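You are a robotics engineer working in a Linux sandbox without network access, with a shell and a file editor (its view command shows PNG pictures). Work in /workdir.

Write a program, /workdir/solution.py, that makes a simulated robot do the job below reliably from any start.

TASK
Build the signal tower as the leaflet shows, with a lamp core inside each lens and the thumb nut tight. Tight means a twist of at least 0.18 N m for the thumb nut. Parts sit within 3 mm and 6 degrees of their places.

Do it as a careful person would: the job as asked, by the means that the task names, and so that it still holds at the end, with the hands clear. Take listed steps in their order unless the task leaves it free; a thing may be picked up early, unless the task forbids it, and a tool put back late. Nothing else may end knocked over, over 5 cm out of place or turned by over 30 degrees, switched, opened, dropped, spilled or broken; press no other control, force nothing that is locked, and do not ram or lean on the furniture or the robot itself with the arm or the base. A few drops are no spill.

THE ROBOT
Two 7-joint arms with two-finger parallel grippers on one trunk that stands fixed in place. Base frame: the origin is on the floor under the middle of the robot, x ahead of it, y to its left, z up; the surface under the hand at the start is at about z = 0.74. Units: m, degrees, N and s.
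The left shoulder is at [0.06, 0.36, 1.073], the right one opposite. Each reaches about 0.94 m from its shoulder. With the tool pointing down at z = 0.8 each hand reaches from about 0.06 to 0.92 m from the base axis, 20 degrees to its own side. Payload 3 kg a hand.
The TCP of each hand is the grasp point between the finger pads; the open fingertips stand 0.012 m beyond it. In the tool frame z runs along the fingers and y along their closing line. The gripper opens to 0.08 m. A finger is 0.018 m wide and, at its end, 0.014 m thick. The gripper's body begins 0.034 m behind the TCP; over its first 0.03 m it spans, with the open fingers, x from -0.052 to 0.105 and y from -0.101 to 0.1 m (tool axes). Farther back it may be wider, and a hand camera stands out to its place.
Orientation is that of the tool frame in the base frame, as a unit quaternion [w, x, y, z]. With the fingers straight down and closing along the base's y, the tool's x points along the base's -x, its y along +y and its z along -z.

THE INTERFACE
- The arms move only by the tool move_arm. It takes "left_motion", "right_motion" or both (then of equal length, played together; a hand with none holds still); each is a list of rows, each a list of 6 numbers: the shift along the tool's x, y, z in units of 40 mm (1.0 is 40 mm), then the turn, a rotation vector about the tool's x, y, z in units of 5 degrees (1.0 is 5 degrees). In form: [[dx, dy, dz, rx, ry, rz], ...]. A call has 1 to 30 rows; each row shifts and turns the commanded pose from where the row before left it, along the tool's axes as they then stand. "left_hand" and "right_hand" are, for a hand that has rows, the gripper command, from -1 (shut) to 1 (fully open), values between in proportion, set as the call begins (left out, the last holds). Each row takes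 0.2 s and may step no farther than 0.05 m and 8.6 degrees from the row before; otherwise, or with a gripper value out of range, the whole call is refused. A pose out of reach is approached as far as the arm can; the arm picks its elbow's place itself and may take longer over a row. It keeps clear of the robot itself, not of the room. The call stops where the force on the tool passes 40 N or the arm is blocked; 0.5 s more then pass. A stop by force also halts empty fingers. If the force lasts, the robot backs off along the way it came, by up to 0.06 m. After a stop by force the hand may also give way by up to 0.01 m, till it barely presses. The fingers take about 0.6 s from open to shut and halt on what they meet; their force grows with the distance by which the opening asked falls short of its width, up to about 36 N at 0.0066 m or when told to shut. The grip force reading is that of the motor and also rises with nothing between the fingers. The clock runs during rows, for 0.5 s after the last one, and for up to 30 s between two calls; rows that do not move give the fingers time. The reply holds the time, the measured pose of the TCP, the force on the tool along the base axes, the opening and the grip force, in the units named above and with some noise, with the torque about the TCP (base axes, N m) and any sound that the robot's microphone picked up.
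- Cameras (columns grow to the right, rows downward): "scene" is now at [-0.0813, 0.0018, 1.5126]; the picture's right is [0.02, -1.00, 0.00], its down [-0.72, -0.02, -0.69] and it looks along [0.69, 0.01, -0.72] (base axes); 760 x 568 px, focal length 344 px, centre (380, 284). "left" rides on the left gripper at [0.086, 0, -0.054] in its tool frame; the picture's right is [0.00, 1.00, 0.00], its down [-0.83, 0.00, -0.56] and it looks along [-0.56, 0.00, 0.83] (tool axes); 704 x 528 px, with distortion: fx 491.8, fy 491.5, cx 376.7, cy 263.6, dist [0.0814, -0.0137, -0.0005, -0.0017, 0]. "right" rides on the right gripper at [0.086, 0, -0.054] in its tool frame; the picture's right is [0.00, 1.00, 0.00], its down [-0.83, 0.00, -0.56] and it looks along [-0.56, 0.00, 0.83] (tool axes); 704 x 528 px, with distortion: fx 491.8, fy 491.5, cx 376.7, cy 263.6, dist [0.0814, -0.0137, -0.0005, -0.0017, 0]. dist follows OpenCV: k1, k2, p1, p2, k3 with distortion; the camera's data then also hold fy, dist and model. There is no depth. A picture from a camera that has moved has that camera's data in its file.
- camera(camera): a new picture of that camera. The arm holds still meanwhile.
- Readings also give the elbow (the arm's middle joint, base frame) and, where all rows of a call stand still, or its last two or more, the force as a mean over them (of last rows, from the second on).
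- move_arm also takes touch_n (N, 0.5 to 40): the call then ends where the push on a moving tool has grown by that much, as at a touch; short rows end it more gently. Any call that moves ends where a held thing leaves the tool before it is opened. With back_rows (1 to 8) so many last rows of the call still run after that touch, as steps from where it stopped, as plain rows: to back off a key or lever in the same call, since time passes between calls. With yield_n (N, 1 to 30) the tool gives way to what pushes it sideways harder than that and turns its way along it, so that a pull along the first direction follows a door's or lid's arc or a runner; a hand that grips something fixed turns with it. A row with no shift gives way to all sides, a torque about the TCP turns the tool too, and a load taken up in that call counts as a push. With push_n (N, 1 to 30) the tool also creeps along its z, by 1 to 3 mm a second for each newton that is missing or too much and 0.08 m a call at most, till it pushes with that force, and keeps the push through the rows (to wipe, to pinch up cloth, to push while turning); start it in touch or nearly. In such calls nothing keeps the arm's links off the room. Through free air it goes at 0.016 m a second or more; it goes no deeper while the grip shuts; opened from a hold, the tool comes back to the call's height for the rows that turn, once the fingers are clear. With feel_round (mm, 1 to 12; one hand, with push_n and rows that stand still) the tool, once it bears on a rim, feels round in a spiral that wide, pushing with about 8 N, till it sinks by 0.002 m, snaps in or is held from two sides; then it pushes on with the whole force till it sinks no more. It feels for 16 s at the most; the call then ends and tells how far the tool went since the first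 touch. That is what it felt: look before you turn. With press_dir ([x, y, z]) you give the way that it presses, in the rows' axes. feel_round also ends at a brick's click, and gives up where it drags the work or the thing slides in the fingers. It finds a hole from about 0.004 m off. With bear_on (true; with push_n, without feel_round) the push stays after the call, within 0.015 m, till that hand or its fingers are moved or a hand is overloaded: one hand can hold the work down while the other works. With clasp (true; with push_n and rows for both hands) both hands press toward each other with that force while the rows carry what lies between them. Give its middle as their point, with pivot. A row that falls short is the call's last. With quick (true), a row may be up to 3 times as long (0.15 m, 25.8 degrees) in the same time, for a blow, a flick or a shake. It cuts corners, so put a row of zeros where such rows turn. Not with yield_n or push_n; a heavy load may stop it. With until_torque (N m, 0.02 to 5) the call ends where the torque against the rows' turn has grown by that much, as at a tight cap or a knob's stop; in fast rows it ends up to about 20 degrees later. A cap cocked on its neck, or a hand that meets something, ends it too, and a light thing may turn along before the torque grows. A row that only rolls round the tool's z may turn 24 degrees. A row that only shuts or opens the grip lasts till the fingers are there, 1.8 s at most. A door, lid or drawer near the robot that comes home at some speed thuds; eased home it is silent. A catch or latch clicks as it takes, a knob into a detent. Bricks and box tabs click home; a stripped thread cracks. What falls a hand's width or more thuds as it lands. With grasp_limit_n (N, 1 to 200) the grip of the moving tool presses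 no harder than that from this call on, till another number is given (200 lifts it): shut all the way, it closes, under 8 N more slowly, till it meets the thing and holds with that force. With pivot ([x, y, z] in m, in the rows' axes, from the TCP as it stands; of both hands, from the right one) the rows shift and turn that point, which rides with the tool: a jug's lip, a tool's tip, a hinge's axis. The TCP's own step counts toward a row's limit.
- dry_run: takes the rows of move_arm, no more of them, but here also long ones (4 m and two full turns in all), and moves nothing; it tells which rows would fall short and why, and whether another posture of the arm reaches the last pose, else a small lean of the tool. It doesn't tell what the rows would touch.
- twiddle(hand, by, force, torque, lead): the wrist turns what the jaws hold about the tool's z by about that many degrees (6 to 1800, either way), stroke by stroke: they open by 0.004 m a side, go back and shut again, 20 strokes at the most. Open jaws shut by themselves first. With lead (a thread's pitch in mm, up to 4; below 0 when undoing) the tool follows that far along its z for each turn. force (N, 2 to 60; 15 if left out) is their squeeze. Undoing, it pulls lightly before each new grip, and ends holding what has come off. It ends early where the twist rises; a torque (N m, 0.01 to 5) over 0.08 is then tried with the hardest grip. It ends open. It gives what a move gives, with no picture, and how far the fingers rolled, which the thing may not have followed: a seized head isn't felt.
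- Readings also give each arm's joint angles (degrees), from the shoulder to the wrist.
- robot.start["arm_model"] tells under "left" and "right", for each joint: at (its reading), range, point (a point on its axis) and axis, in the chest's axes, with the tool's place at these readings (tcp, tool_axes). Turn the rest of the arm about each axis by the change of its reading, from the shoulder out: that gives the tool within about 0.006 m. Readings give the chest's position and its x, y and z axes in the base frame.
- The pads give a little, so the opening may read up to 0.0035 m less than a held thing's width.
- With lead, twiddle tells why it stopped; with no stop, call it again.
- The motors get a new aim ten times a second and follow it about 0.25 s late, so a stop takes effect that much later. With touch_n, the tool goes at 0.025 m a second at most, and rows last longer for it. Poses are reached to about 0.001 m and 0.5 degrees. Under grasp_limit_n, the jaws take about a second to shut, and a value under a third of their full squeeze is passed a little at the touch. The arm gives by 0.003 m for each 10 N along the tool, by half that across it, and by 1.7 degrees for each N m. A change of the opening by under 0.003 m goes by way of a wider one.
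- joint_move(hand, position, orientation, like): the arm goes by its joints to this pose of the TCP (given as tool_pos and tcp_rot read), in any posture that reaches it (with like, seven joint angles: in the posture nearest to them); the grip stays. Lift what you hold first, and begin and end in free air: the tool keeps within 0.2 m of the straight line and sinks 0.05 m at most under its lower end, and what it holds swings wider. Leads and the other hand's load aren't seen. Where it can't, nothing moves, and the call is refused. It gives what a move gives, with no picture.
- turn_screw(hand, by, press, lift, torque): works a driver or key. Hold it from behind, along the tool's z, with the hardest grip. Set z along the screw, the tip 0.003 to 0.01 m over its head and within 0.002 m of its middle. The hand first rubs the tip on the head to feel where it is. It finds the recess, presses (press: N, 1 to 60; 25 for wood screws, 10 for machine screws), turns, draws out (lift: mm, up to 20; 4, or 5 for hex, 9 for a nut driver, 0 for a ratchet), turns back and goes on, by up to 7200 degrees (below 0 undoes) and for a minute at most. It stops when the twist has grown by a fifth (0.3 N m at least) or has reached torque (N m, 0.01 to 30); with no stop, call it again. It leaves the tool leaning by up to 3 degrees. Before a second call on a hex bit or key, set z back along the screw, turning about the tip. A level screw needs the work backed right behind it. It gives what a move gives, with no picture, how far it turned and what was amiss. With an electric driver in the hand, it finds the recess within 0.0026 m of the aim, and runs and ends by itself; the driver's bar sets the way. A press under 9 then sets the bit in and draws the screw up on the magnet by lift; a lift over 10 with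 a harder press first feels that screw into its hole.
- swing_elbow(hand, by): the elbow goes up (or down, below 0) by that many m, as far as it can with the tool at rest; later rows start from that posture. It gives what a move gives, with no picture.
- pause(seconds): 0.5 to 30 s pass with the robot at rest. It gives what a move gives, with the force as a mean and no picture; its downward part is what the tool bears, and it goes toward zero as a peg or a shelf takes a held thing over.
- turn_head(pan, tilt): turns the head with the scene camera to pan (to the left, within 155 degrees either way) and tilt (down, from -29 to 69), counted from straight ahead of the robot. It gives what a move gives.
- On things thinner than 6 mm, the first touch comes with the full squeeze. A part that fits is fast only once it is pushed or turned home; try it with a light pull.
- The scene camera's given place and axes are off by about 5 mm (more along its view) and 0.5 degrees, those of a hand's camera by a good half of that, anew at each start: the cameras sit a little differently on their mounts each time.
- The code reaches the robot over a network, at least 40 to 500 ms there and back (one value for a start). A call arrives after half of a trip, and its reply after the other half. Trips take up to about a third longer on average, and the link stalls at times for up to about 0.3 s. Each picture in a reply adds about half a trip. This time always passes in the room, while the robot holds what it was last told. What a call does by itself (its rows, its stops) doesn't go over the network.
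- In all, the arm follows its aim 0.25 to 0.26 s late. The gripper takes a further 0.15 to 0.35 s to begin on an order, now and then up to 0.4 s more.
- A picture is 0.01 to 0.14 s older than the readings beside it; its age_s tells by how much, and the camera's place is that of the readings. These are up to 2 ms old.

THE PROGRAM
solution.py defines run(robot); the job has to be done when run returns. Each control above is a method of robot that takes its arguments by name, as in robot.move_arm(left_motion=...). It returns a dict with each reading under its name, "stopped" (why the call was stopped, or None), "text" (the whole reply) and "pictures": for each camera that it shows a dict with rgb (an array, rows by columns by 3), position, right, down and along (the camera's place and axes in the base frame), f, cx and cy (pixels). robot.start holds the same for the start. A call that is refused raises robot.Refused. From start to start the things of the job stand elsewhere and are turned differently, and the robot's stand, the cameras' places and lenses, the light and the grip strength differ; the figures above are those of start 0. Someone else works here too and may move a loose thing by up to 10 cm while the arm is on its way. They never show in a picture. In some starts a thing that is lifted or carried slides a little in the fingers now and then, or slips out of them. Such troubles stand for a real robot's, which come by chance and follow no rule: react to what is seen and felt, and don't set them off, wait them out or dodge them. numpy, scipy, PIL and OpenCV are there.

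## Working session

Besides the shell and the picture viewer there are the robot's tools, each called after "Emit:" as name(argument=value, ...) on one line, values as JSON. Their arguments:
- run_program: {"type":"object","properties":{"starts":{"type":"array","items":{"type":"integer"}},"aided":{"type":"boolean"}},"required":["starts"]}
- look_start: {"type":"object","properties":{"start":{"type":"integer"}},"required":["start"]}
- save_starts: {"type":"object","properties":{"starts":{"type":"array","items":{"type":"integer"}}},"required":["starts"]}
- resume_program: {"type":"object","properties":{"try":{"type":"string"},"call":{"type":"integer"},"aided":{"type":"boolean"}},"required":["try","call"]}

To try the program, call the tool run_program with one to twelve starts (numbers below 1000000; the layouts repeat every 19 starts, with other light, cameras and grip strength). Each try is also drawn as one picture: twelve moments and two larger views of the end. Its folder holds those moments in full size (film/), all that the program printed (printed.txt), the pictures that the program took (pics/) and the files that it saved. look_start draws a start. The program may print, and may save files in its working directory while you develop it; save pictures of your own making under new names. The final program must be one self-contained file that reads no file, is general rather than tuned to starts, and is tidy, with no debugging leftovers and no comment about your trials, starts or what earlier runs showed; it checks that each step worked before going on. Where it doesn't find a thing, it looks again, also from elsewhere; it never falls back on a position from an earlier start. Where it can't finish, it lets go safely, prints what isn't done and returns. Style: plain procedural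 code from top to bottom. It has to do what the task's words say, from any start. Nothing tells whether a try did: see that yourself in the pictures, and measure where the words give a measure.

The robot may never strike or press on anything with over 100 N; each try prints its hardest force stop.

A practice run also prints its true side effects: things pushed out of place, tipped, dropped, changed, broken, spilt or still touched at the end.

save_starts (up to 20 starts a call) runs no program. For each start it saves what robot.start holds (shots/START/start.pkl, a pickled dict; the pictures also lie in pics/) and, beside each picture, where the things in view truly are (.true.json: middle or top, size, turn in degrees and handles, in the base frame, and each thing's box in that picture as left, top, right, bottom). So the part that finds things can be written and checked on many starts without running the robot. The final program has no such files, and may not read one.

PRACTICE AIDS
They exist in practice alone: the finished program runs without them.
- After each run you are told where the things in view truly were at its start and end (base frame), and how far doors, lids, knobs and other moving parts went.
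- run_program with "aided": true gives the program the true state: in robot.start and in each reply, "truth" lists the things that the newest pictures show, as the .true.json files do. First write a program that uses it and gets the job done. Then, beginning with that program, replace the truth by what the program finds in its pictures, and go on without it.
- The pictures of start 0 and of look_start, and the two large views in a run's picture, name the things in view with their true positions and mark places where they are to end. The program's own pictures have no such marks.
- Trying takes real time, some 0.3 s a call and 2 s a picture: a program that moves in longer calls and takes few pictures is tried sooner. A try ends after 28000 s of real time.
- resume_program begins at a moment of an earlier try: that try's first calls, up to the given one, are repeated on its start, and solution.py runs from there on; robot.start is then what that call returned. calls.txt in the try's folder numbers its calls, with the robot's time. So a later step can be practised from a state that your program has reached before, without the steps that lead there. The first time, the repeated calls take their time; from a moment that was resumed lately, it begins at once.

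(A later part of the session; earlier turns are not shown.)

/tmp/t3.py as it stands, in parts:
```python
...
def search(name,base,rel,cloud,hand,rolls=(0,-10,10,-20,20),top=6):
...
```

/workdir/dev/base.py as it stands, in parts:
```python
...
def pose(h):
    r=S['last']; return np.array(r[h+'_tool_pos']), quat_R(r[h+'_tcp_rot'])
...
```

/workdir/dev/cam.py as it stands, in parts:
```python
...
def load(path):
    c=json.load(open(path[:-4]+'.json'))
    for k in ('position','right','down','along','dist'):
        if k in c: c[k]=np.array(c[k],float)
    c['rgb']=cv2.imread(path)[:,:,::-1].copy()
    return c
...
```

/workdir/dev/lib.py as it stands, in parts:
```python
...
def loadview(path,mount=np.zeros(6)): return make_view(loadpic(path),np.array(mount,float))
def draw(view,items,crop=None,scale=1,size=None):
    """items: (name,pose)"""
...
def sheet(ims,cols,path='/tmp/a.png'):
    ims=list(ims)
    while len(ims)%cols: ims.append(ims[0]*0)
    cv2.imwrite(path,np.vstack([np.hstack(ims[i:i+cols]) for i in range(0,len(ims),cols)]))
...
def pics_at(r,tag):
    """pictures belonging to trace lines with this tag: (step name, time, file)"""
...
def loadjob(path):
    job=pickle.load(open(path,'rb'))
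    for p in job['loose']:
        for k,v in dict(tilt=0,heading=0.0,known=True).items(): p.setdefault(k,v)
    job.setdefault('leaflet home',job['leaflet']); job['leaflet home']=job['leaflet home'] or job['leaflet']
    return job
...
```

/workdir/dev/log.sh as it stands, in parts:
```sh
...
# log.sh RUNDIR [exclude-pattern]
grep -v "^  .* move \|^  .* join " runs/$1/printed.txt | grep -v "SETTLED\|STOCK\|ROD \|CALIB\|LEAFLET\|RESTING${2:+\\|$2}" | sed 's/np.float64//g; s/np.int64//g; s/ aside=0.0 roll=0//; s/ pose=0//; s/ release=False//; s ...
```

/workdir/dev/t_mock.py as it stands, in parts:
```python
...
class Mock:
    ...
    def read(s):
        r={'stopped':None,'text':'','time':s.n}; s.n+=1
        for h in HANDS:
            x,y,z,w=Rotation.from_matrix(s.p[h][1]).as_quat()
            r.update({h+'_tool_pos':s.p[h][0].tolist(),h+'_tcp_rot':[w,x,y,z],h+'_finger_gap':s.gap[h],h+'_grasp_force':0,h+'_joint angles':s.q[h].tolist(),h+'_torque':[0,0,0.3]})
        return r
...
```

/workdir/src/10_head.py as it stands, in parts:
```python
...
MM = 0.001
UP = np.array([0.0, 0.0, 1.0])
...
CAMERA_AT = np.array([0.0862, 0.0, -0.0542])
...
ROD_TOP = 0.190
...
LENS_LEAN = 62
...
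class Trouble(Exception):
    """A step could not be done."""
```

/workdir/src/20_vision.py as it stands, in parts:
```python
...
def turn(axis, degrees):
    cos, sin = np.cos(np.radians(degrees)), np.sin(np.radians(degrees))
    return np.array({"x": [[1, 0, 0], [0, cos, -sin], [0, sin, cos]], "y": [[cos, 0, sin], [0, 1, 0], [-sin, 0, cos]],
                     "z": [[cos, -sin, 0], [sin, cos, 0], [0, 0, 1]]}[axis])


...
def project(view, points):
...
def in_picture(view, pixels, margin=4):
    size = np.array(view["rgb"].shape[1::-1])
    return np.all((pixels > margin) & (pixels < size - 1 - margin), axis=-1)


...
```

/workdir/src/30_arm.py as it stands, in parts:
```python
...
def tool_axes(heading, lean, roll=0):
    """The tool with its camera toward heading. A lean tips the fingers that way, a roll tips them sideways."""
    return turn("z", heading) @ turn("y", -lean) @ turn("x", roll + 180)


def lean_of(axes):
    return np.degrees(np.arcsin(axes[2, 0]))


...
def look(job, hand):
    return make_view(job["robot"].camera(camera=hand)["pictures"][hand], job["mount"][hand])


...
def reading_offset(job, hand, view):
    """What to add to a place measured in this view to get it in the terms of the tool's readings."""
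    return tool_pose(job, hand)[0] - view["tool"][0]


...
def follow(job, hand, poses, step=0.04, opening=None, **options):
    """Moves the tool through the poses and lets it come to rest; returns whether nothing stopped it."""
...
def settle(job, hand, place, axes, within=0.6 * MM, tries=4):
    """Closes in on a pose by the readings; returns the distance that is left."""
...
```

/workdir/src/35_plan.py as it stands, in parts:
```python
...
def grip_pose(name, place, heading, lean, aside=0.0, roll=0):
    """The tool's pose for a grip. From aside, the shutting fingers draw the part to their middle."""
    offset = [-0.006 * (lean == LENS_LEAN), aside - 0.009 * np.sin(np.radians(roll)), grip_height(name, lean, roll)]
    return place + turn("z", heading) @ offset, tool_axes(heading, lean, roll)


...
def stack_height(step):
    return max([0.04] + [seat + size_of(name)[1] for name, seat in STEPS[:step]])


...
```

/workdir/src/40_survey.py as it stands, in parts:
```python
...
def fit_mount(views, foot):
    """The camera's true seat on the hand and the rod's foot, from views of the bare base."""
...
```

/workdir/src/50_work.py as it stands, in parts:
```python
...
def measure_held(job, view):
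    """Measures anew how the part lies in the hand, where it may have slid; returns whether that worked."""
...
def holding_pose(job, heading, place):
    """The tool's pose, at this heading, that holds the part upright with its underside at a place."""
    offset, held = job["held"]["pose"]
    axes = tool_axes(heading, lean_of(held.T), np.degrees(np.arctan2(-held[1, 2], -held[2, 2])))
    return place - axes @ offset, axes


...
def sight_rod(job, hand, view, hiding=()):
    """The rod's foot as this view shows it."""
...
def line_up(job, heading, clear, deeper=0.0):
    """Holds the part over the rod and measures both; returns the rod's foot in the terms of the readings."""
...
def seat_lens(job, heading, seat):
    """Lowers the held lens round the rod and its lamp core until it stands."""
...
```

View /tmp/stop.png

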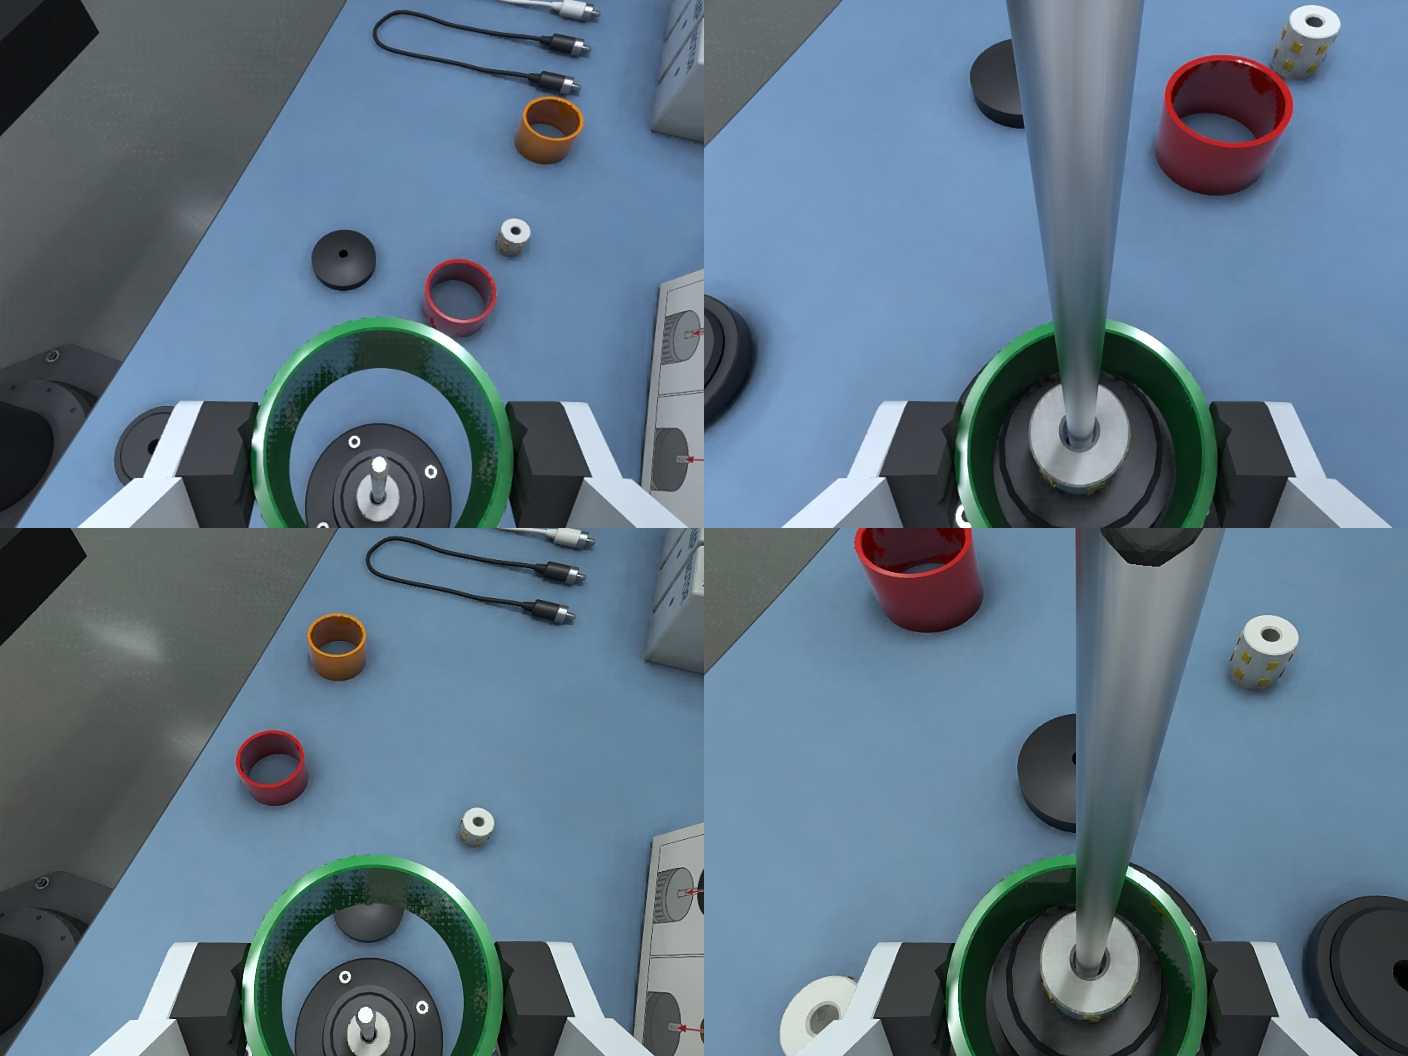

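```bash
cd /workdir; grep -n "#D" src/50_work.py | cut -c1-200 | head -40; awk '/===== step 1 /,/===== step 2 /' runs/024_start1002/printed.txt | cut -c1-230; cat dev/lib.py | head -60
```

```text
28:    trace(job, "last look", {"moved": (seen - start[0]) / MM, "scores": [round(f[1], 2) for f in fits.values()]})  #D
71:    trace(job, "in hand", {"score": score, "shift": axes.T @ (pose[0] - start[0]) / MM, "tilt": np.degrees(Rotation.from_matrix(pose[1] @ start[1].T).as_rotvec() @ across)})  #D
79:        trace(job, "in hand wide", {"score": score, "shift": axes.T @ (pose[0] - start[0]) / MM, "tilt": np.degrees(Rotation.from_matrix(pose[1] @ start[1].T).as_rotvec() @ across)})  #D
151:        trace(job, "plan " + name, {**plan, "at": plan["part"]["place"], "pose": 0, "release": "release" in plan and lean_of(plan["release"][1])})  #D
174:    trace(job, "rod", {"shift": values * spread / MM, "points": [int((p["weight"] > 0.3).sum()) for p in found], "agree": [round(float(agreement(view, upright(foot + values * spread), p)), 2) for 
207:        trace(job, "threaded", {"under tip": (ROD_TOP - underside(job)) / MM})  #D
227:    trace(job, "lens down", {"over seat": (underside(job) - seat) / MM})  #D
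252:    trace(None, "seat", {"score": score, "off": off / MM, "tilt": tilt})  #D
271:    trace(job, "inspected", {"shares": np.array(shares)})  #D
301:    trace(job, "nut", {"score": score, "off": (pose[0] - home) / MM})  #D
334:    trace(job, "wrung", {"twists": np.array(twists)})  #D
===== step 1 green lens
 105.1 PLAN GREEN LENS cost=50.408 hand=left name=green lens pose=0 heading=50 lean=62 aside=0.0 roll=0 goal heading=60 at=[0.691, 0.033, 0.74] release=False
   109.5 move l n=16 p=[689.1, 27.9, 978.8] hd=50 ln=62.1 gap=68.0 F=[-0.1, -0.6, -0.4] T=0.03 q=[37, 38, 5, 87, -69, 77, -57] {'left_hand': 0.695}  
   111.5 move l n=7 p=[684.1, 26.5, 814.9] hd=50 ln=62.1 gap=68.0 F=[0.1, -0.7, 0.8] T=0.01 q=[39, 55, 3, 82, -72, 72, -46]   
 111.5 LAST LOOK moved=[-0.894, 1.679, -0.521] scores=[0.92]
   112.8 move l n=2 p=[687.6, 30.6, 809.1] hd=50 ln=62.1 gap=68.0 F=[0.4, -0.2, 0.4] T=0.01 q=[38, 56, 3, 82, -72, 71, -46]   
 112.8 SETTLED tries=1 left=[-1.084, -0.752, -0.196]
   115.1 move l n=2 p=[686.6, 30.3, 769.6] hd=50 ln=62.1 gap=68.0 F=[-0.5, 0.0, -0.1] T=0.02 q=[39, 60, 2, 78, -72, 71, -44] {'touch_n': 5}  
 115.1 SETTLED tries=0 left=[-0.084, -0.452, -0.696]
   117.7 move l n=1 p=[686.4, 30.2, 769.4] hd=50 ln=62.0 gap=49.0 F=[-0.7, 0.4, 0.5] T=0.01 q=[39, 60, 2, 79, -72, 70, -44] {'grasp_limit_n': 20.0, 'left_hand': -1.0}  
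   120.5 move l n=11 p=[696.7, 120.2, 981.9] hd=60 ln=61.8 gap=49.0 F=[-0.3, 1.1, -0.3] T=0.0 q=[34, 34, 1, 92, -65, 78, -55]   
 120.5 IN HAND score=0.901 shift=[-0.935, -0.008, 0.863] tilt=0.076
 120.5 ROD shift=[0.427, -0.405, -0.02] points=[53, 0, 0] agree=[0.9, 0.0, 0.0]
   121.8 move l n=2 p=[693.3, 115.0, 964.1] hd=60 ln=61.9 gap=49.0 F=[0.2, 0.6, -0.8] T=-0.06 q=[34, 36, 1, 92, -65, 77, -54]   
 121.8 SETTLED tries=1 left=[-0.614, 0.516, 1.059]
   128.6 move l n=5 p=[692.5, 116.0, 812.6] hd=60 ln=61.8 gap=49.0 F=[0.2, -0.7, 0.6] T=0.0 q=[34, 52, 1, 88, -68, 72, -42] {'touch_n': 5}  
 128.6 IN HAND score=0.814 shift=[0.012, -0.008, -0.069] tilt=-0.227
 128.6 ROD shift=[-0.127, -0.363, -0.036] points=[19, 4, 0] agree=[0.26, 0.14, 0.0]
   129.8 move l n=2 p=[695.0, 118.8, 811.6] hd=60 ln=62.2 gap=49.0 F=[-0.5, -0.6, 0.2] T=0.0 q=[34, 52, 1, 88, -69, 72, -43]   
   130.8 move l n=2 p=[695.0, 118.8, 811.6] hd=60 ln=62.2 gap=49.0 F=[-0.2, 0.2, -0.3] T=-0.02 q=[34, 52, 1, 88, -69, 72, -43]   
   131.8 move l n=2 p=[695.0, 119.6, 811.6] hd=60 ln=62.2 gap=49.0 F=[0.3, 0.0, 0.3] T=0.01 q=[34, 52, 1, 88, -69, 72, -43]   
 131.8 SETTLED tries=3 left=[-0.17, -0.198, -0.216]
   133.1 move l n=2 p=[695.1, 119.7, 804.2] hd=60 ln=62.2 gap=49.0 F=[0.2, 0.3, 0.5] T=0.03 q=[34, 53, 1, 87, -69, 72, -42] {'touch_n': 3} STOP stopped in row 2 (left hand): the force on the tool changed by as much as was asked; t
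 133.1 LENS DOWN over seat=-1.366
   134.2 move l n=1 p=[695.1, 119.8, 804.1] hd=60 ln=62.2 gap=68.2 F=[0.1, 0.5, -0.7] T=-0.01 q=[34, 53, 1, 87, -69, 72, -42] {'grasp_limit_n': 20.0, 'left_hand': 0.695}  
   135.2 move l n=2 p=[690.9, 113.6, 804.4] hd=60 ln=62.2 gap=68.2 F=[-1.3, 0.5, -0.6] T=0.01 q=[34, 53, 1, 87, -69, 72, -42]   
   136.2 move l n=2 p=[690.2, 114.2, 835.8] hd=60 ln=62.2 gap=68.2 F=[0.4, -0.7, -0.1] T=0.02 q=[34, 49, 1, 90, -68, 73, -44]   
 136.2 ROD shift=[-0.056, -0.131, 0.009] points=[43, 14, 30] agree=[0.72, 0.35, 0.9]
 136.2 SEAT score=0.871 off=[0.104, -0.096, -0.561] tilt=0.653
===== step 2 divider disc
import os; os.environ['OPENBLAS_NUM_THREADS']='1'; os.environ['OMP_NUM_THREADS']='1'
import glob, json, pickle, time, sys, os
_src=''.join(open(f).read() for f in sorted(glob.glob('/workdir/src/[0-9]*.py')))
exec(compile(_src,'/workdir/dev/_all.py','exec')); open('/workdir/dev/_all.py','w').write(_src)
def trace(job,w,d): pass
cv2.setNumThreads(1); np.set_printoptions(precision=4,suppress=True,linewidth=170)
def loadpic(path):
    c=json.load(open(path[:-4]+'.json')); c['rgb']=cv2.imread(path)[:,:,::-1].copy(); return c
def loadview(path,mount=np.zeros(6)): return make_view(loadpic(path),np.array(mount,float))
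def draw(view,items,crop=None,scale=1,size=None):
    """items: (name,pose)"""
    im=np.clip(view['rgb'],0,255); im=(255*(im/255)**0.75).astype(np.uint8)
    x0=y0=0
    if crop is not None:
        uv=project(view,items[0][1][0]+items[0][1][1][:,2]*0.012); r=int(crop*492/np.linalg.norm(items[0][1][0]-view['at']))
        x0,y0=int(uv[0])-r,int(uv[1])-r
        im=cv2.warpAffine(im,np.float32([[1,0,-x0],[0,1,-y0]]),(2*r,2*r)); scale=size/(2*r)
    im=cv2.resize(im,None,fx=scale,fy=scale,interpolation=cv2.INTER_CUBIC) if size is None else cv2.resize(im,(size,size),interpolation=cv2.INTER_CUBIC)
    for name,pose in items:
        for pr in match_shape(view,SHAPES[name],pose,2.5):
            uv=project(view,pose[0]+pr['points']@pose[1].T); e=misfit(view,pose,pr)
            for p,d,w in zip(uv,e,pr['weight']):
                q=((p-[x0,y0]+0.5)*scale-0.5)
                cv2.circle(im,(int(q[0]*16),int(q[1]*16)),14,(255,255,0) if abs(d)<1.2 and w>0.3 else (255,0,255),-1,cv2.LINE_AA,4)
    return im[::-1,::-1,::-1].copy()
def sheet(ims,cols,path='/tmp/a.png'):
    ims=list(ims)
    while len(ims)%cols: ims.append(ims[0]*0)
    cv2.imwrite(path,np.vstack([np.hstack(ims[i:i+cols]) for i in range(0,len(ims),cols)]))
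def caption(im,t):
    for i,l in enumerate(str(t).split('\n')): cv2.putText(im,l,(3,12+13*i),0,0.4,(0,255,255),1)
    return im
def plan_map(job,scale=900):
    c=obstacles(job); c=c[np.argsort(c[:,2])]; im=np.full((int(0.8*scale),int(1.4*scale),3),255,np.uint8)
    px=lambda p:(int((job['tower'][1]+0.7-p[1])*scale),int((job['tower'][0]+0.45-p[0])*scale))
    for p in job['spots']: cv2.circle(im,px(p),2,(200,200,200),-1)
    lut=cv2.applyColorMap(np.arange(256,dtype=np.uint8)[None],cv2.COLORMAP_TURBO)[0]
    for p in c: cv2.circle(im,px(p),max(1,scale//250),lut[int(np.clip((p[2]-0.74)/0.3,0,1)*255)].tolist(),-1)
    return im
def pics_at(r,tag):
    """pictures belonging to trace lines with this tag: (step name, time, file)"""
    calls=[l.split() for l in open(f'runs/{r}/calls.txt') if l.split() and l.split()[0].isdigit()]
    cams=[float(w[1]) for w in calls if w[3]=='camera']
    files=sorted(f for f in glob.glob(f'runs/{r}/pics/*.png') if '/000_' not in f)
    assert len(files)==len(cams),(len(files),len(cams))
    out=[]; step=None
    for l in open(f'runs/{r}/printed.txt'):
        if l.startswith('====='): step=l.strip().split(' ',3)[3]
        if tag in l and 'WIDE' not in l:
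            t=float(l.split()[0]); out.append((step,t,files[int(np.searchsorted(cams,t-0.01))]))
    return out
def loadjob(path):
    job=pickle.load(open(path,'rb'))
    for p in job['loose']:
        for k,v in dict(tilt=0,heading=0.0,known=True).items(): p.setdefault(k,v)
    job.setdefault('leaflet home',job['leaflet']); job['leaflet home']=job['leaflet home'] or job['leaflet']
    return job
def blame(t):
    if not isinstance(t,Trouble): raise t
def files_between(r,t0,t1):
```

```bash
cd /workdir; cat > /tmp/lensF.py <<'E'
import re,glob,numpy as np
rows=[]
for f in sorted(glob.glob('runs/02[034]_*/printed.txt')):
    txt=open(f).read()
    for step,nm in ((1,'green'),(4,'orange'),(7,'red')):
        if '===== step %d '%step not in txt: continue
        part=txt.split('===== step %d '%step)[1].split('===== step')[0].split('\n')
        k=[i for i,l in enumerate(part) if 'LENS DOWN' in l]
        if not k: continue
        k=k[-1]; j=max(i for i in range(k) if 'IN HAND' in part[i])
        mv=[l for l in part[j:k] if ' move ' in l]
        F=[np.array(eval(re.search(r'F=(\[.*?\])',l).group(1))) for l in mv]
        ln=[float(re.search(r'ln=([-\d.]+)',l).group(1)) for l in mv]
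        hd=[float(re.search(r'hd=([-\d.]+)',l).group(1)) for l in mv]
        q=re.search(r'q=(\[.*?\])',mv[-1]).group(1)
        if nm=='green' or max(np.linalg.norm(x[:2]) for x in F)>2.5:
            print(f[5:-12],nm,mv[0].split()[2],'hd',hd[-1],'ln',ln[-1],'n',len(mv),'Fxy',[round(float(np.linalg.norm(x[:2])),1) for x in F],'Fz',[x[2] for x in F][-2:],q,part[k].split('=')[-1])
E
python /tmp/lensF.py | sed 's/np.float64//g'
```

```text
020_start38 green r hd 110.0 ln 62.0 n 4 Fxy [0.7, 0.9, 1.0, 0.3] Fz [(0.1), (-0.1)] [8, 60, 24, 80, 53, 56, 53] 0.386
020_start39 green r hd -10.0 ln 62.1 n 2 Fxy [0.4, 0.8] Fz [(0.1), (0.0)] [56, 70, -27, 64, -64, 31, -64] -2.244
020_start40 green r hd -50.0 ln 62.0 n 2 Fxy [1.2, 1.4] Fz [(-0.3), (1.0)] [44, 52, -2, 89, -68, 70, -42] -0.777
020_start41 green r hd -40.0 ln 62.8 n 2 Fxy [0.5, 0.4] Fz [(-0.2), (0.6)] [47, 67, -1, 62, -70, 71, -55] -0.376
020_start42 green l hd 60.0 ln 62.3 n 3 Fxy [0.8, 1.6, 0.4] Fz [(0.2), (0.2)] [45, 54, -14, 88, -58, 65, -46] -0.491
020_start43 green r hd 110.0 ln 63.3 n 3 Fxy [0.3, 0.7, 0.6] Fz [(-0.3), (0.4)] [21, 55, -1, 83, 72, 71, 45] 1.324
020_start44 green r hd 110.0 ln 61.7 n 3 Fxy [0.7, 0.6, 0.5] Fz [(0.6), (1.8)] [20, 63, 12, 71, 63, 61, 55] -0.965
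020_start45 green l hd -110.0 ln 61.9 n 2 Fxy [0.9, 0.6] Fz [(0.1), (0.0)] [17, 51, -8, 90, 70, 77, 39] 0.835
020_start46 green r hd 110.0 ln 63.8 n 5 Fxy [1.3, 0.3, 0.7, 0.4, 0.7] Fz [(0.4), (-0.2)] [22, 69, 16, 62, 60, 59, 59] 1.732
020_start47 green r hd 100.0 ln 62.2 n 2 Fxy [0.4, 0.3] Fz [(-0.3), (-0.3)] [17, 67, 17, 65, 62, 53, 60] -0.587
020_start48 green r hd 110.0 ln 66.4 n 3 Fxy [0.9, 0.1, 0.6] Fz [(-0.4), (-0.6)] [19, 54, -6, 86, 74, 78, 40] 0.065
020_start49 green l hd -100.0 ln 62.4 n 5 Fxy [0.5, 0.9, 0.4, 0.6, 0.2] Fz [(0.0), (-0.1)] [-39, 71, 53, 92, 13, 52, 65] -0.619
023_start14 green l hd 60.0 ln 62.5 n 5 Fxy [0.5, 0.6, 0.1, 0.4, 1.0] Fz [(-0.1), (0.2)] [36, 53, -2, 87, -67, 71, -43] -0.067
023_start42 green l hd 60.0 ln 61.7 n 2 Fxy [0.9, 1.3] Fz [(0.3), (0.9)] [45, 54, -14, 88, -58, 65, -46] 0.019
023_start50 green r hd 100.0 ln 62.1 n 5 Fxy [0.4, 0.2, 0.1, 0.2, 0.1] Fz [(-0.1), (1.0)] [-3, 47, 13, 100, 64, 63, 39] -0.308
023_start51 green r hd 110.0 ln 62.8 n 5 Fxy [0.9, 0.3, 0.7, 0.1, 0.4] Fz [(-0.2), (0.9)] [21, 62, 11, 71, 65, 61, 54] -0.666
023_start52 green l hd 60.0 ln 61.6 n 2 Fxy [1.3, 0.3] Fz [(0.0), (-0.2)] [33, 53, 1, 87, -69, 72, -43] -0.883
023_start53 green r hd -40.0 ln 61.8 n 5 Fxy [0.3, 0.3, 0.4, 0.8, 0.3] Fz [(0.4), (-0.4)] [26, 66, 35, 75, -97, 88, -48] -0.116
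023_start54 green l hd -110.0 ln 61.8 n 2 Fxy [0.8, 0.8] Fz [(0.8), (0.9)] [3, 50, 10, 92, 58, 69, 42] 0.519
023_start55 green r hd 110.0 ln 65.4 n 3 Fxy [0.6, 0.6, 0.1] Fz [(-0.2), (0.2)] [18, 63, 14, 71, 64, 62, 53] 0.051
023_start56 green r hd 110.0 ln 62.4 n 5 Fxy [0.5, 0.7, 0.4, 0.8, 1.2] Fz [(-0.4), (0.2)] [21, 62, 11, 72, 64, 61, 54] 0.683
023_start57 green r hd 110.0 ln 64.9 n 5 Fxy [0.5, 0.8, 0.6, 0.5, 0.5] Fz [(0.0), (-0.1)] [7, 61, 24, 79, 55, 58, 52] 3.055
023_start58 green r hd -10.0 ln 61.8 n 2 Fxy [0.7, 0.5] Fz [(0.0), (-0.4)] [50, 68, -17, 63, -74, 35, -62] 0.079
023_start59 green r hd -50.0 ln 62.4 n 2 Fxy [0.5, 1.0] Fz [(-0.4), (1.0)] [44, 52, 0, 88, -69, 71, -42] -0.544
024_start1001 green r hd 110.0 ln 62.4 n 5 Fxy [0.8, 1.5, 0.9, 0.7, 0.4] Fz [(-0.3), (0.6)] [21, 62, 11, 72, 65, 61, 54] -1.03
024_start1002 green l hd 60.0 ln 62.2 n 4 Fxy [0.8, 0.3, 0.3, 0.4] Fz [(0.3), (0.5)] [34, 53, 1, 87, -69, 72, -42] -1.366
024_start1003 green r hd -40.0 ln 62.5 n 4 Fxy [0.5, 0.3, 0.4, 0.9] Fz [(0.1), (0.3)] [25, 67, 38, 74, -100, 90, -48] -0.918
024_start1004 green l hd -110.0 ln 62.8 n 5 Fxy [0.2, 0.8, 0.8, 0.8, 0.5] Fz [(-0.2), (-0.5)] [3, 51, 10, 91, 59, 69, 42] 0.253
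024_start1005 green r hd -40.0 ln 61.8 n 2 Fxy [0.1, 1.6] Fz [(0.4), (-0.4)] [61, 68, -16, 62, -52, 68, -57] -0.687
024_start1006 green r hd -40.0 ln 61.6 n 5 Fxy [0.7, 0.1, 0.8, 0.2, 0.2] Fz [(0.4), (1.1)] [47, 68, 10, 59, -74, 79, -54] -0.212
024_start1007 green r hd 110.0 ln 65.1 n 3 Fxy [1.1, 0.7, 0.4] Fz [(-0.1), (-0.2)] [6, 62, 24, 79, 54, 58, 52] 0.452
024_start1008 green r hd -10.0 ln 61.8 n 3 Fxy [1.1, 0.7, 0.9] Fz [(-0.2), (0.2)] [54, 69, -23, 63, -68, 33, -64] -0.109
024_start1009 green r hd -50.0 ln 61.9 n 3 Fxy [1.0, 0.6, 0.4] Fz [(0.1), (0.6)] [44, 52, 0, 88, -68, 70, -43] -0.213
024_start1010 green r hd -40.0 ln 62.0 n 4 Fxy [1.0, 0.2, 0.2, 1.3] Fz [(-0.3), (0.2)] [46, 66, 0, 63, -70, 70, -55] -0.148
024_start1011 green l hd 60.0 ln 62.0 n 3 Fxy [0.5, 0.1, 0.5] Fz [(0.0), (0.2)] [45, 54, -14, 88, -58, 65, -45] -0.311
024_start1012 green r hd 110.0 ln 63.6 n 4 Fxy [0.2, 0.8, 0.4, 0.9] Fz [(-0.6), (0.0)] [19, 55, 1, 84, 71, 70, 44] -0.122
```

```bash
cd /workdir; cat > /tmp/replay.py <<'E'
exec(open('/workdir/dev/lib.py').read())
def trace(job,w,d):
    print('   ',w,{k:(np.round(v,2).tolist() if isinstance(v,(np.ndarray,float)) else v) for k,v in d.items()})
ims=[]
for run,pa,pb in (('025_start2001','068','072'),('025_start2008','072','076')):
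    P=f'runs/{run}/pics/'
    views=[loadview(P+n+'_right.png') for n in ('004','009','029','033','038')]
    tower=np.array([0.648,0.125,0.74])
    views=[v for v in views if in_picture(v,project(v,tower),40)]
    mount,foot,q=fit_mount(views,tower); print(run,mount,foot,q)
    axes=tool_axes(110,62)
    pose0=grip_pose('green lens',np.zeros(3),110,62)
    job={'held':{'name':'green lens','hand':'right','pose':(axes.T@(-pose0[0])*[1,0,1],tool_axes(0,62,0).T),'gap':0.049},'foot':{'right':foot},'stack':stack_height(1)}
    for n in pa,pb:
        v=loadview(P+n+'_right.png',mount)
        print(n,'tool',v['tool'][0],'lean',lean_of(v['tool'][1]))
        ok=measure_held(job,v); f=sight_rod(job,'right',v)
        at,ax=v['tool']; pose=(at+ax@job['held']['pose'][0],ax@job['held']['pose'][1])
        print('  lens at',pose[0]-foot,'axis',pose[1][:,2])
        g=holding_pose(job,110,f+0.041*UP); print('  goal',g[0],'lean',lean_of(g[1]),'cam to rod',(g[0]+g[1]@CAMERA_AT-foot))
        ims.append(draw(v,[('green lens',pose)]))
sheet(ims,2)
E
python /tmp/replay.py
```

```text
025_start2001 [-0.0009  0.0022  0.0012 -0.0017 -0.0016 -0.0007] [0.6482 0.126  0.7397] 0.9791337025122728
068 tool [0.6513 0.1187 0.9835] lean 62.48226918794041
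    in hand {'score': 0.74, 'shift': [-1.18, -0.32, 0.07], 'tilt': -0.43}
    rod {'shift': [0.21, -0.33, -0.03], 'points': [55, 0, 0], 'agree': [0.95, 0.0, 0.0]}
  lens at [ 0.0009 -0.0021  0.214 ] axis [-0.0002 -0.001   1.    ]
  goal [0.6507 0.1204 0.8105] lean 62.431594314418774 cam to rod [ 0.0053 -0.0133  0.1723]
072 tool [0.6529 0.116  0.8128] lean 62.471573096922384
    in hand {'score': 0.72, 'shift': [-0.69, 0.21, 0.65], 'tilt': -0.03}
    rod {'shift': [0.16, -0.0, 0.0], 'points': [17, 2, 0], 'agree': [0.16, 0.07, 0.0]}
  lens at [ 0.0025 -0.0044  0.0424] axis [-0.0001 -0.0003  1.    ]
  goal [0.6506 0.1204 0.8115] lean 62.460630093875885 cam to rod [ 0.0051 -0.0133  0.1732]
025_start2008 [ 0.0002 -0.0008 -0.0013  0.0005  0.0053 -0.0002] [0.6479 0.126  0.7394] 0.9746213046054198
072 tool [0.6507 0.1241 0.9779] lean 61.87496111686973
    in hand {'score': 0.76, 'shift': [0.73, -0.31, -0.66], 'tilt': -0.04}
    rod {'shift': [0.09, 0.06, -0.01], 'points': [51, 0, 0], 'agree': [0.89, 0.0, 0.0]}
  lens at [0.0007 0.0034 0.2106] axis [-0.0056  0.0009  1.    ]
  goal [0.6503 0.1208 0.8083] lean 62.03707591614526 cam to rod [ 0.0049 -0.0123  0.1704]
076 tool [0.6495 0.1139 0.8107] lean 61.8509369209862
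    in hand {'score': 0.58, 'shift': [0.13, -0.02, -0.1], 'tilt': -0.35}
    in hand wide {'score': 0.76, 'shift': [3.25, 0.22, 6.29], 'tilt': 16.06}
    rod {'shift': [-0.11, -0.04, -0.02], 'points': [19, 6, 0], 'agree': [0.23, 0.17, 0.0]}
  lens at [-0.0027 -0.0002  0.0433] axis [ 0.089  -0.2587  0.9619]
  goal [0.6495 0.1217 0.8108] lean 45.97554554226898 cam to rod [-0.0056  0.0153  0.171 ]
```

View /tmp/a.png

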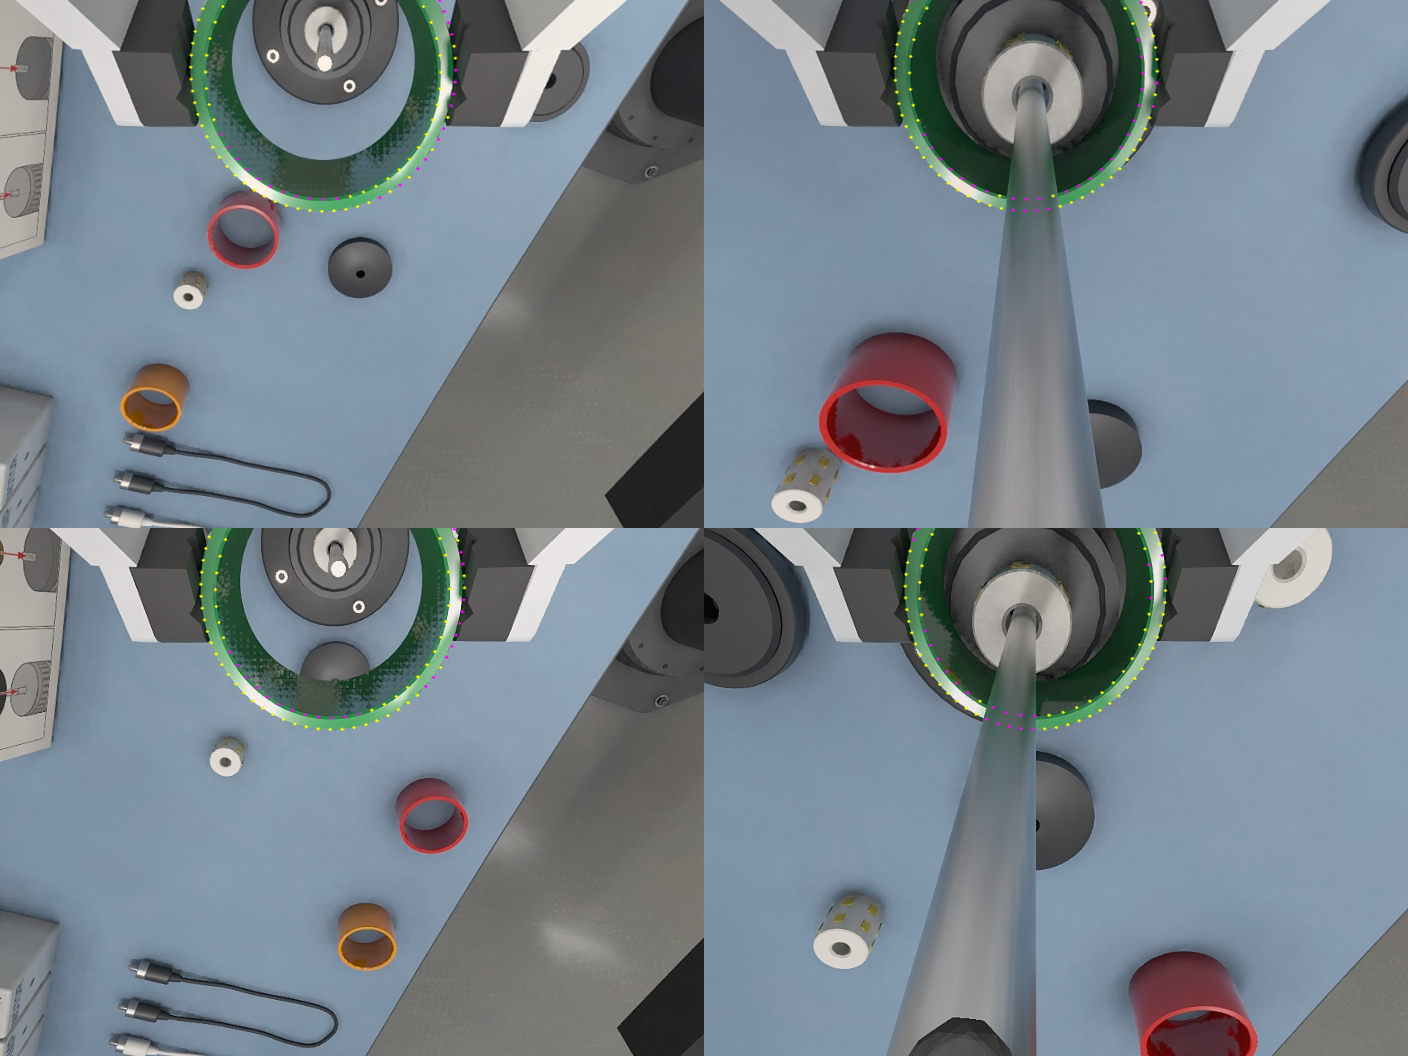

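```bash
cd /workdir; cat > /tmp/inhand.py <<'E'
import re,glob,numpy as np
A={0:[],1:[]}
for f in sorted(glob.glob('runs/0*_*/printed.txt')):
    if int(f[5:8])<12: continue
    txt=open(f).read(); name=None; n=0; L=txt.split('\n')
    for i,l in enumerate(L):
        if l.startswith('====='): name=l.split(' ',3)[3]
        if 'IN HAND score' in l and name:
            sc=float(re.search(r'score=([-\d.]+)',l).group(1)); sh=eval(re.search(r'shift=(\[.*?\])',l).group(1)); t=float(re.search(r'tilt=([-\d.]+)',l).group(1))
            low=int("touch_n" in L[i-1]) and name.endswith('lens')
            if name.endswith('lens'): A[int(low)].append((sc,t,*sh))
            wide=L[i+1] if 'WIDE' in L[i+1] else ''
            wt=re.search(r'tilt=([-\d.]+)',wide); wt=float(wt.group(1)) if wt else 0
            if abs(t)>2.5 or abs(wt)>2.5 or np.linalg.norm(sh)>2.8 or (wide and abs(float(re.search(r'score=([-\d.]+)',wide).group(1))-sc)>0.01):
                print(f[5:-12],name,'LOW' if low else 'top',l.split('IN HAND')[1],wide.split('WIDE')[-1])
for k in A:
    a=np.array(A[k]); print(k,len(a),'score pct',np.percentile(a[:,0],[0,5,25,50]),'tilt',np.percentile(a[:,1],[0,5,50,95,100]))
E
python /tmp/inhand.py | cut -c1-200
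```

```text
016_start22 lamp core top  score=0.594 shift=[0.034, 0.259, -1.921] tilt=-0.681  score=0.765 shift=[0.509, 0.114, -1.9] tilt=2.174
016_start28 lamp core top  score=0.733 shift=[0.717, 0.116, 1.535] tilt=2.557 
016_start29 red lens top  score=0.853 shift=[-4.406, -0.021, 2.836] tilt=1.39 
016_start30 divider disc top  score=0.355 shift=[-0.737, -0.101, 0.562] tilt=2.705  score=0.817 shift=[0.355, -0.098, 5.18] tilt=0.413
016_start31 orange lens LOW  score=0.806 shift=[-0.391, 0.008, -1.123] tilt=-2.92 
016_start34 orange lens top  score=0.314 shift=[0.523, -0.065, -0.061] tilt=2.339  score=0.805 shift=[-9.93, -0.031, 4.176] tilt=-2.904
016_start34 red lens LOW  score=0.684 shift=[0.229, -0.252, -1.577] tilt=-3.396  score=0.684 shift=[0.229, -0.252, -1.577] tilt=-3.396
016_start35 top cover top  score=0.942 shift=[-3.556, -0.18, 3.448] tilt=-6.099 
016_start36 lamp core top  score=0.399 shift=[-1.451, 0.154, 0.612] tilt=1.9  score=0.783 shift=[-0.169, -0.046, -1.615] tilt=-0.422Traceback (most recent call last):
  File "/tmp/inhand.py", line 7, in <module>
    if l.startswith('====='): name=l.split(' ',3)[3]
                                   ~~~~~~~~~~~~~~^^^
IndexError: list index out of range
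```

```bash
cd /workdir; sed -i "s/if l.startswith('====='): name=l.split(' ',3)\[3\]/if l.startswith('===== step'): name=l.split(' ',3)[3]/" /tmp/inhand.py; python /tmp/inhand.py | cut -c1-200 | tail -n +10
```

```text
019_start18 green lens top  score=0.597 shift=[-3.26, -0.214, 1.322] tilt=-1.17  score=0.801 shift=[-4.789, -0.077, 1.713] tilt=-3.582
019_start18 orange lens top  score=0.804 shift=[1.013, -0.133, 0.007] tilt=3.035 
019_start18 lamp core top  score=0.643 shift=[-0.337, -0.167, 0.297] tilt=0.352  score=0.766 shift=[-4.338, -0.217, -1.266] tilt=-8.819
019_start18 lamp core top  score=0.673 shift=[1.249, 0.122, -0.823] tilt=-0.048  score=0.804 shift=[2.879, -0.009, 2.498] tilt=10.925
020_start38 lamp core top  score=0.487 shift=[-2.892, 0.246, 2.225] tilt=0.362  score=0.678 shift=[1.401, 0.324, -2.038] tilt=1.663
020_start39 lamp core top  score=0.572 shift=[-1.758, -0.043, 1.159] tilt=4.67  score=0.728 shift=[-0.766, -0.027, -0.924] tilt=0.684
020_start40 red lens top  score=0.938 shift=[-4.0, -0.036, 3.003] tilt=0.21 
020_start46 orange lens top  score=0.925 shift=[-2.689, 0.041, 3.453] tilt=0.836 
020_start47 orange lens LOW  score=0.646 shift=[-0.099, -0.009, -0.017] tilt=-0.173  score=0.794 shift=[2.833, -0.13, 5.221] tilt=13.624
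020_start48 green lens LOW  score=0.569 shift=[0.246, -0.113, -0.883] tilt=-1.177  score=0.706 shift=[-0.458, 0.114, -1.526] tilt=-3.721
020_start49 red lens LOW  score=0.695 shift=[0.537, -0.202, -0.768] tilt=-0.619  score=0.852 shift=[3.12, 0.065, 4.84] tilt=13.669
023_start53 red lens top  score=0.692 shift=[0.522, -0.306, -0.36] tilt=-0.307  score=0.841 shift=[-7.829, -0.167, 7.059] tilt=3.19
023_start53 red lens LOW  score=0.437 shift=[1.38, -0.728, 0.435] tilt=-2.99  score=0.664 shift=[-1.624, -0.251, -0.293] tilt=-3.75
023_start54 green lens top  score=0.722 shift=[-4.365, 0.205, 2.968] tilt=0.585 
023_start55 green lens top  score=0.696 shift=[-3.63, 0.088, 0.252] tilt=-2.129  score=0.696 shift=[-3.63, 0.088, 0.252] tilt=-2.129
023_start55 red lens top  score=0.838 shift=[-2.393, 0.255, 1.967] tilt=1.099 
023_start57 green lens LOW  score=0.565 shift=[0.071, -0.094, -1.5] tilt=-2.906  score=0.565 shift=[0.071, -0.094, -1.5] tilt=-2.906
023_start57 red lens LOW  score=0.818 shift=[-0.566, -0.026, -1.174] tilt=-3.505 
024_start1004 lamp core top  score=0.714 shift=[0.114, 0.006, -0.837] tilt=2.566 
024_start1007 green lens LOW  score=0.695 shift=[-0.323, 0.015, -1.113] tilt=-2.95  score=0.695 shift=[-0.323, 0.015, -1.113] tilt=-2.95
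024_start1010 divider disc top  score=0.377 shift=[1.011, 0.166, 0.078] tilt=-1.66  score=0.89 shift=[-2.382, 0.03, 5.56] tilt=2.147
0 160 score pct [0.314   0.753   0.82975 0.9    ] tilt [-2.129  -0.3564  0.0465  0.4542  3.035 ]
1 159 score pct [0.437  0.6308 0.7325 0.796 ] tilt [-3.505  -1.6195 -0.102   0.1614  1.661 ]
```

```bash
cd /workdir; cp -r src /tmp/src_025; cp solution.py /tmp/sol_025_final.py; sed -n 60,85p src/50_work.py; sed -n 212,232p src/50_work.py; grep -n "def settle" -A 14 src/30_arm.py
```

```text
def measure_held(job, view):
    """Measures anew how the part lies in the hand, where it may have slid; returns whether that worked."""
    held, (at, axes) = job["held"], view["tool"]
    shape = {**close_shape(held["name"]), "bore": [(22.3, 0)] * held["name"].endswith("lens")}
    start = at + axes @ held["pose"][0], axes @ held["pose"][1]
    up, across = start[1][:, 2], axes[:, 1]
    ways = np.zeros((4, 6))
    ways[:3, :3] = np.cross(across, up), across, up
    ways[3] = np.concatenate([np.cross(across, start[0] - at), across])
    pose, score = fit_shape([view], shape, start, ways * np.array([[2], [1], [1], [25]]) * MM, 0.003)
    trace(job, "in hand", {"score": score, "shift": axes.T @ (pose[0] - start[0]) / MM, "tilt": np.degrees(Rotation.from_matrix(pose[1] @ start[1].T).as_rotvec() @ across)})  #D
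    if score < 0.7:
        guesses = [shifted(start, np.array([ahead * MM, 0, rise * MM, np.radians(tilt)]) @ ways)
                   for ahead, rise, tilt in [(0, 0, 0), (0, -4, 0), (0, -8, 0), (4, 0, 0), (-4, 0, 0), (4, -4, 0),
                                             (-4, -4, 0), (0, 0, 12), (0, 0, -12), (0, -4, 15), (0, -4, -15)]]
        slid = best_fit([view], shape, guesses, ways * np.array([[4], [1], [4], [150]]) * MM)
        if slid[1] > score + 0.12:
            pose, score = slid
        trace(job, "in hand wide", {"score": score, "shift": axes.T @ (pose[0] - start[0]) / MM, "tilt": np.degrees(Rotation.from_matrix(pose[1] @ start[1].T).as_rotvec() @ across)})  #D
    if score > 0.45:
        held["pose"] = axes.T @ (pose[0] - at), axes.T @ pose[1]
    return score > 0.45


def holding_pose(job, heading, place):


def seat_lens(job, heading, seat):
    """Lowers the held lens round the rod and its lamp core until it stands."""
    name, hand = job["held"]["name"], job["held"]["hand"]
    foot = line_up(job, heading, 0.022, ROD_TOP + 0.022 - seat)
    back = -0.005 * turn("z", heading)[:, 0]
    settle(job, hand, *holding_pose(job, heading, foot + back + (ROD_TOP + 0.005) * UP), 0.0015, 2)
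    if not follow(job, hand, [holding_pose(job, heading, foot + back + (seat + 0.008) * UP)], touch_n=5):
        raise Trouble("the %s met something on its way down" % name)
    view = look(job, hand)
    measure_held(job, view)
    foot = sight_rod(job, hand, view) + reading_offset(job, hand, view)
    settle(job, hand, *holding_pose(job, heading, foot + (seat + 0.006) * UP), 0.6 * MM)
    follow(job, hand, [holding_pose(job, heading, foot + (seat - 0.004) * UP)], touch_n=3)
    trace(job, "lens down", {"over seat": (underside(job) - seat) / MM})  #D
    set_grip(job, hand, opening_for(name))
    shift_by(job, hand, 1.6 * back)


def fit_on_rod(views, name, home):
248:def settle(job, hand, place, axes, within=0.6 * MM, tries=4):
249-    """Closes in on a pose by the readings; returns the distance that is left."""
250-    for attempt in range(tries + 1):
251-        at, now = tool_pose(job, hand)
252-        left = np.linalg.norm((place - at) * [1, 1, 0.5])
253-        askew = np.degrees(Rotation.from_matrix(axes @ now.T).magnitude()) > 0.5
254-        if (left < within and not askew) or attempt == tries:
255-            trace(job, "settled", {"tries": attempt, "left": (place - at) / MM})  #D
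256-            return left
257-        if not follow(job, hand, [(at + (place - at) * (1.0 if left > 0.002 else 0.8), axes if askew else now)], 0.02):
258-            raise Trouble("the %s hand met something" % hand)
259-
260-
261-def set_grip(job, hand, opening, force=GRIP_FORCE):
262-    """Sets the opening (0 grips); returns the opening that the fingers reach."""
```

```bash
cd /workdir; python - <<'E'
p='src/50_work.py'; s=open(p).read()
s=s.replace('def measure_held(job, view):','def measure_held(job, view, may_tip=True):')
s=s.replace('''    ways[3] = np.concatenate([np.cross(across, start[0] - at), across])
''','''    ways[3] = np.concatenate([np.cross(across, start[0] - at), across]) * may_tip
''')
old=s[s.index('def seat_lens'):s.index('    trace(job, "lens down"')]
new='''def seat_lens(job, heading, seat):
    """Lowers the held lens round the rod and its lamp core until it stands.

    The tool never leans less than LENS_LEAN, as the camera would meet the rod. Close over the seat
    the lens's lower edge is dark on dark, so its tilt is measured only on the way there."""
    held = job["held"]
    name, hand, back = held["name"], held["hand"], -0.005 * turn("z", heading)[:, 0]
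    foot = line_up(job, heading, 0.022, ROD_TOP + 0.022 - seat)
    axes = tool_axes(heading, max(LENS_LEAN, lean_of(held["pose"][1].T)))
    place = foot + back - axes @ held["pose"][0]
    settle(job, hand, place + (ROD_TOP + 0.005) * UP, axes, 0.0015, 2)
    if not follow(job, hand, [(place + (seat + 0.008) * UP, axes)], touch_n=5):
        raise Trouble("the %s met something on its way down" % name)
    view = look(job, hand)
    measure_held(job, view, may_tip=False)
    place = sight_rod(job, hand, view) + reading_offset(job, hand, view) - axes @ held["pose"][0]
    settle(job, hand, place + (seat + 0.006) * UP, axes, touch_n=6)
    follow(job, hand, [(place + (seat - 0.004) * UP, axes)], touch_n=3)
'''
s=s.replace(old,new); open(p,'w').write(s)
p='src/30_arm.py'; s=open(p).read()
s=s.replace('def settle(job, hand, place, axes, within=0.6 * MM, tries=4):','def settle(job, hand, place, axes, within=0.6 * MM, tries=4, **options):')
s=s.replace('''        if not follow(job, hand, [(at + (place - at) * (1.0 if left > 0.002 else 0.8), axes if askew else now)], 0.02):
''','''        aim = at + (place - at) * (1.0 if left > 0.002 else 0.8), axes if askew else now
        if not follow(job, hand, [aim], 0.02, **options):
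''')
open(p,'w').write(s)
E
cat > /tmp/replay2.py <<'E'
exec(open('/workdir/dev/lib.py').read())
import copy
LOG=[]
def trace(job,w,d): LOG.append((w,d))
out=[]
for r in sorted(os.path.basename(d) for d in glob.glob('runs/02[034]_*'))[int(sys.argv[1])::2]:
    J=loadjob(f'runs/{r}/job01.pkl')
    seq=pics_at(r,'IN HAND')
    for (s0,t0,f0),(s1,t1,f1) in zip(seq,seq[1:]):
        if not(s0==s1 and s0.endswith('lens') and t1-t0<14): continue
        hand='left' if 'left' in f0 else 'right'
        axes=tool_axes(0,62); pose0=grip_pose(s0,np.zeros(3),0,62)
        job={'held':{'name':s0,'hand':hand,'pose':(axes.T@(-pose0[0])*[1,0,1],tool_axes(0,62,0).T)}}
        v0,v1=loadview(f0,J['mount'][hand]),loadview(f1,J['mount'][hand])
        measure_held(job,v0); top=job['held']['pose']; row=[r,s0,lean_of(top[1].T)]
        for tip in True,False:
            j=copy.deepcopy(job); LOG.clear(); measure_held(j,v1,tip); p=j['held']['pose']
            row.append((axes@(p[0]-top[0])/MM).tolist()+[lean_of(p[1].T)-lean_of(top[1].T),LOG[-1][1]['score']])
        out.append(row)
pickle.dump(out,open(f'/tmp/rep{sys.argv[1]}.pkl','wb'))
E
python /tmp/replay2.py 0 & python /tmp/replay2.py 1; wait; python - <<'E'
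import pickle,numpy as np
np.set_printoptions(precision=2,suppress=True,linewidth=160)
o=pickle.load(open('/tmp/rep0.pkl','rb'))+pickle.load(open('/tmp/rep1.pkl','rb'))
print(len(o),'top lean',np.percentile([r[2] for r in o],[0,5,50,95,100]))
for k in 3,4:
    a=np.array([r[k] for r in o]); print(np.percentile(a,[0,5,50,95,100],axis=0).T)
for r in o:
    if np.abs(r[4][:3]).max()>1.0 or r[4][4]<0.6 or abs(r[2]-62)>1.5: print(r[:2],round(r[2],1),np.array(r[3]),np.array(r[4]))
E
```

```text
108 top lean [59.06 61.52 61.92 62.37 64.18]
[[ -1.32  -0.5   -0.01   0.1    5.95]
 [ -0.18  -0.05   0.     0.12   0.3 ]
 [ -1.36  -0.25  -0.04   0.56   1.  ]
 [-13.63  -0.19   0.11   1.22   3.52]
 [  0.57   0.65   0.8    0.93   0.97]]
[[-0.48 -0.17  0.    0.1   0.44]
 [-0.11 -0.05 -0.    0.1   0.3 ]
 [-1.37 -0.25 -0.04  0.41  1.1 ]
 [ 0.    0.    0.    0.    0.  ]
 [ 0.6   0.63  0.81  0.93  0.97]]
['020_start46', 'green lens'] 62.1 [-1.03  0.24  1.    1.92  0.63] [-0.48  0.14  1.1   0.    0.64]
['020_start48', 'green lens'] 62.6 [-0.33 -0.13 -0.25  0.76  0.69] [-0.15  0.09  0.38  0.    0.6 ]
['023_start53', 'red lens'] 59.1 [ 0.58  0.3  -1.36 -0.35  0.65] [ 0.44  0.3  -1.37  0.    0.65]
['023_start55', 'green lens'] 64.2 [ 0.01 -0.   -0.02 -0.24  0.81] [-0.06 -0.01 -0.02  0.    0.83]
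```

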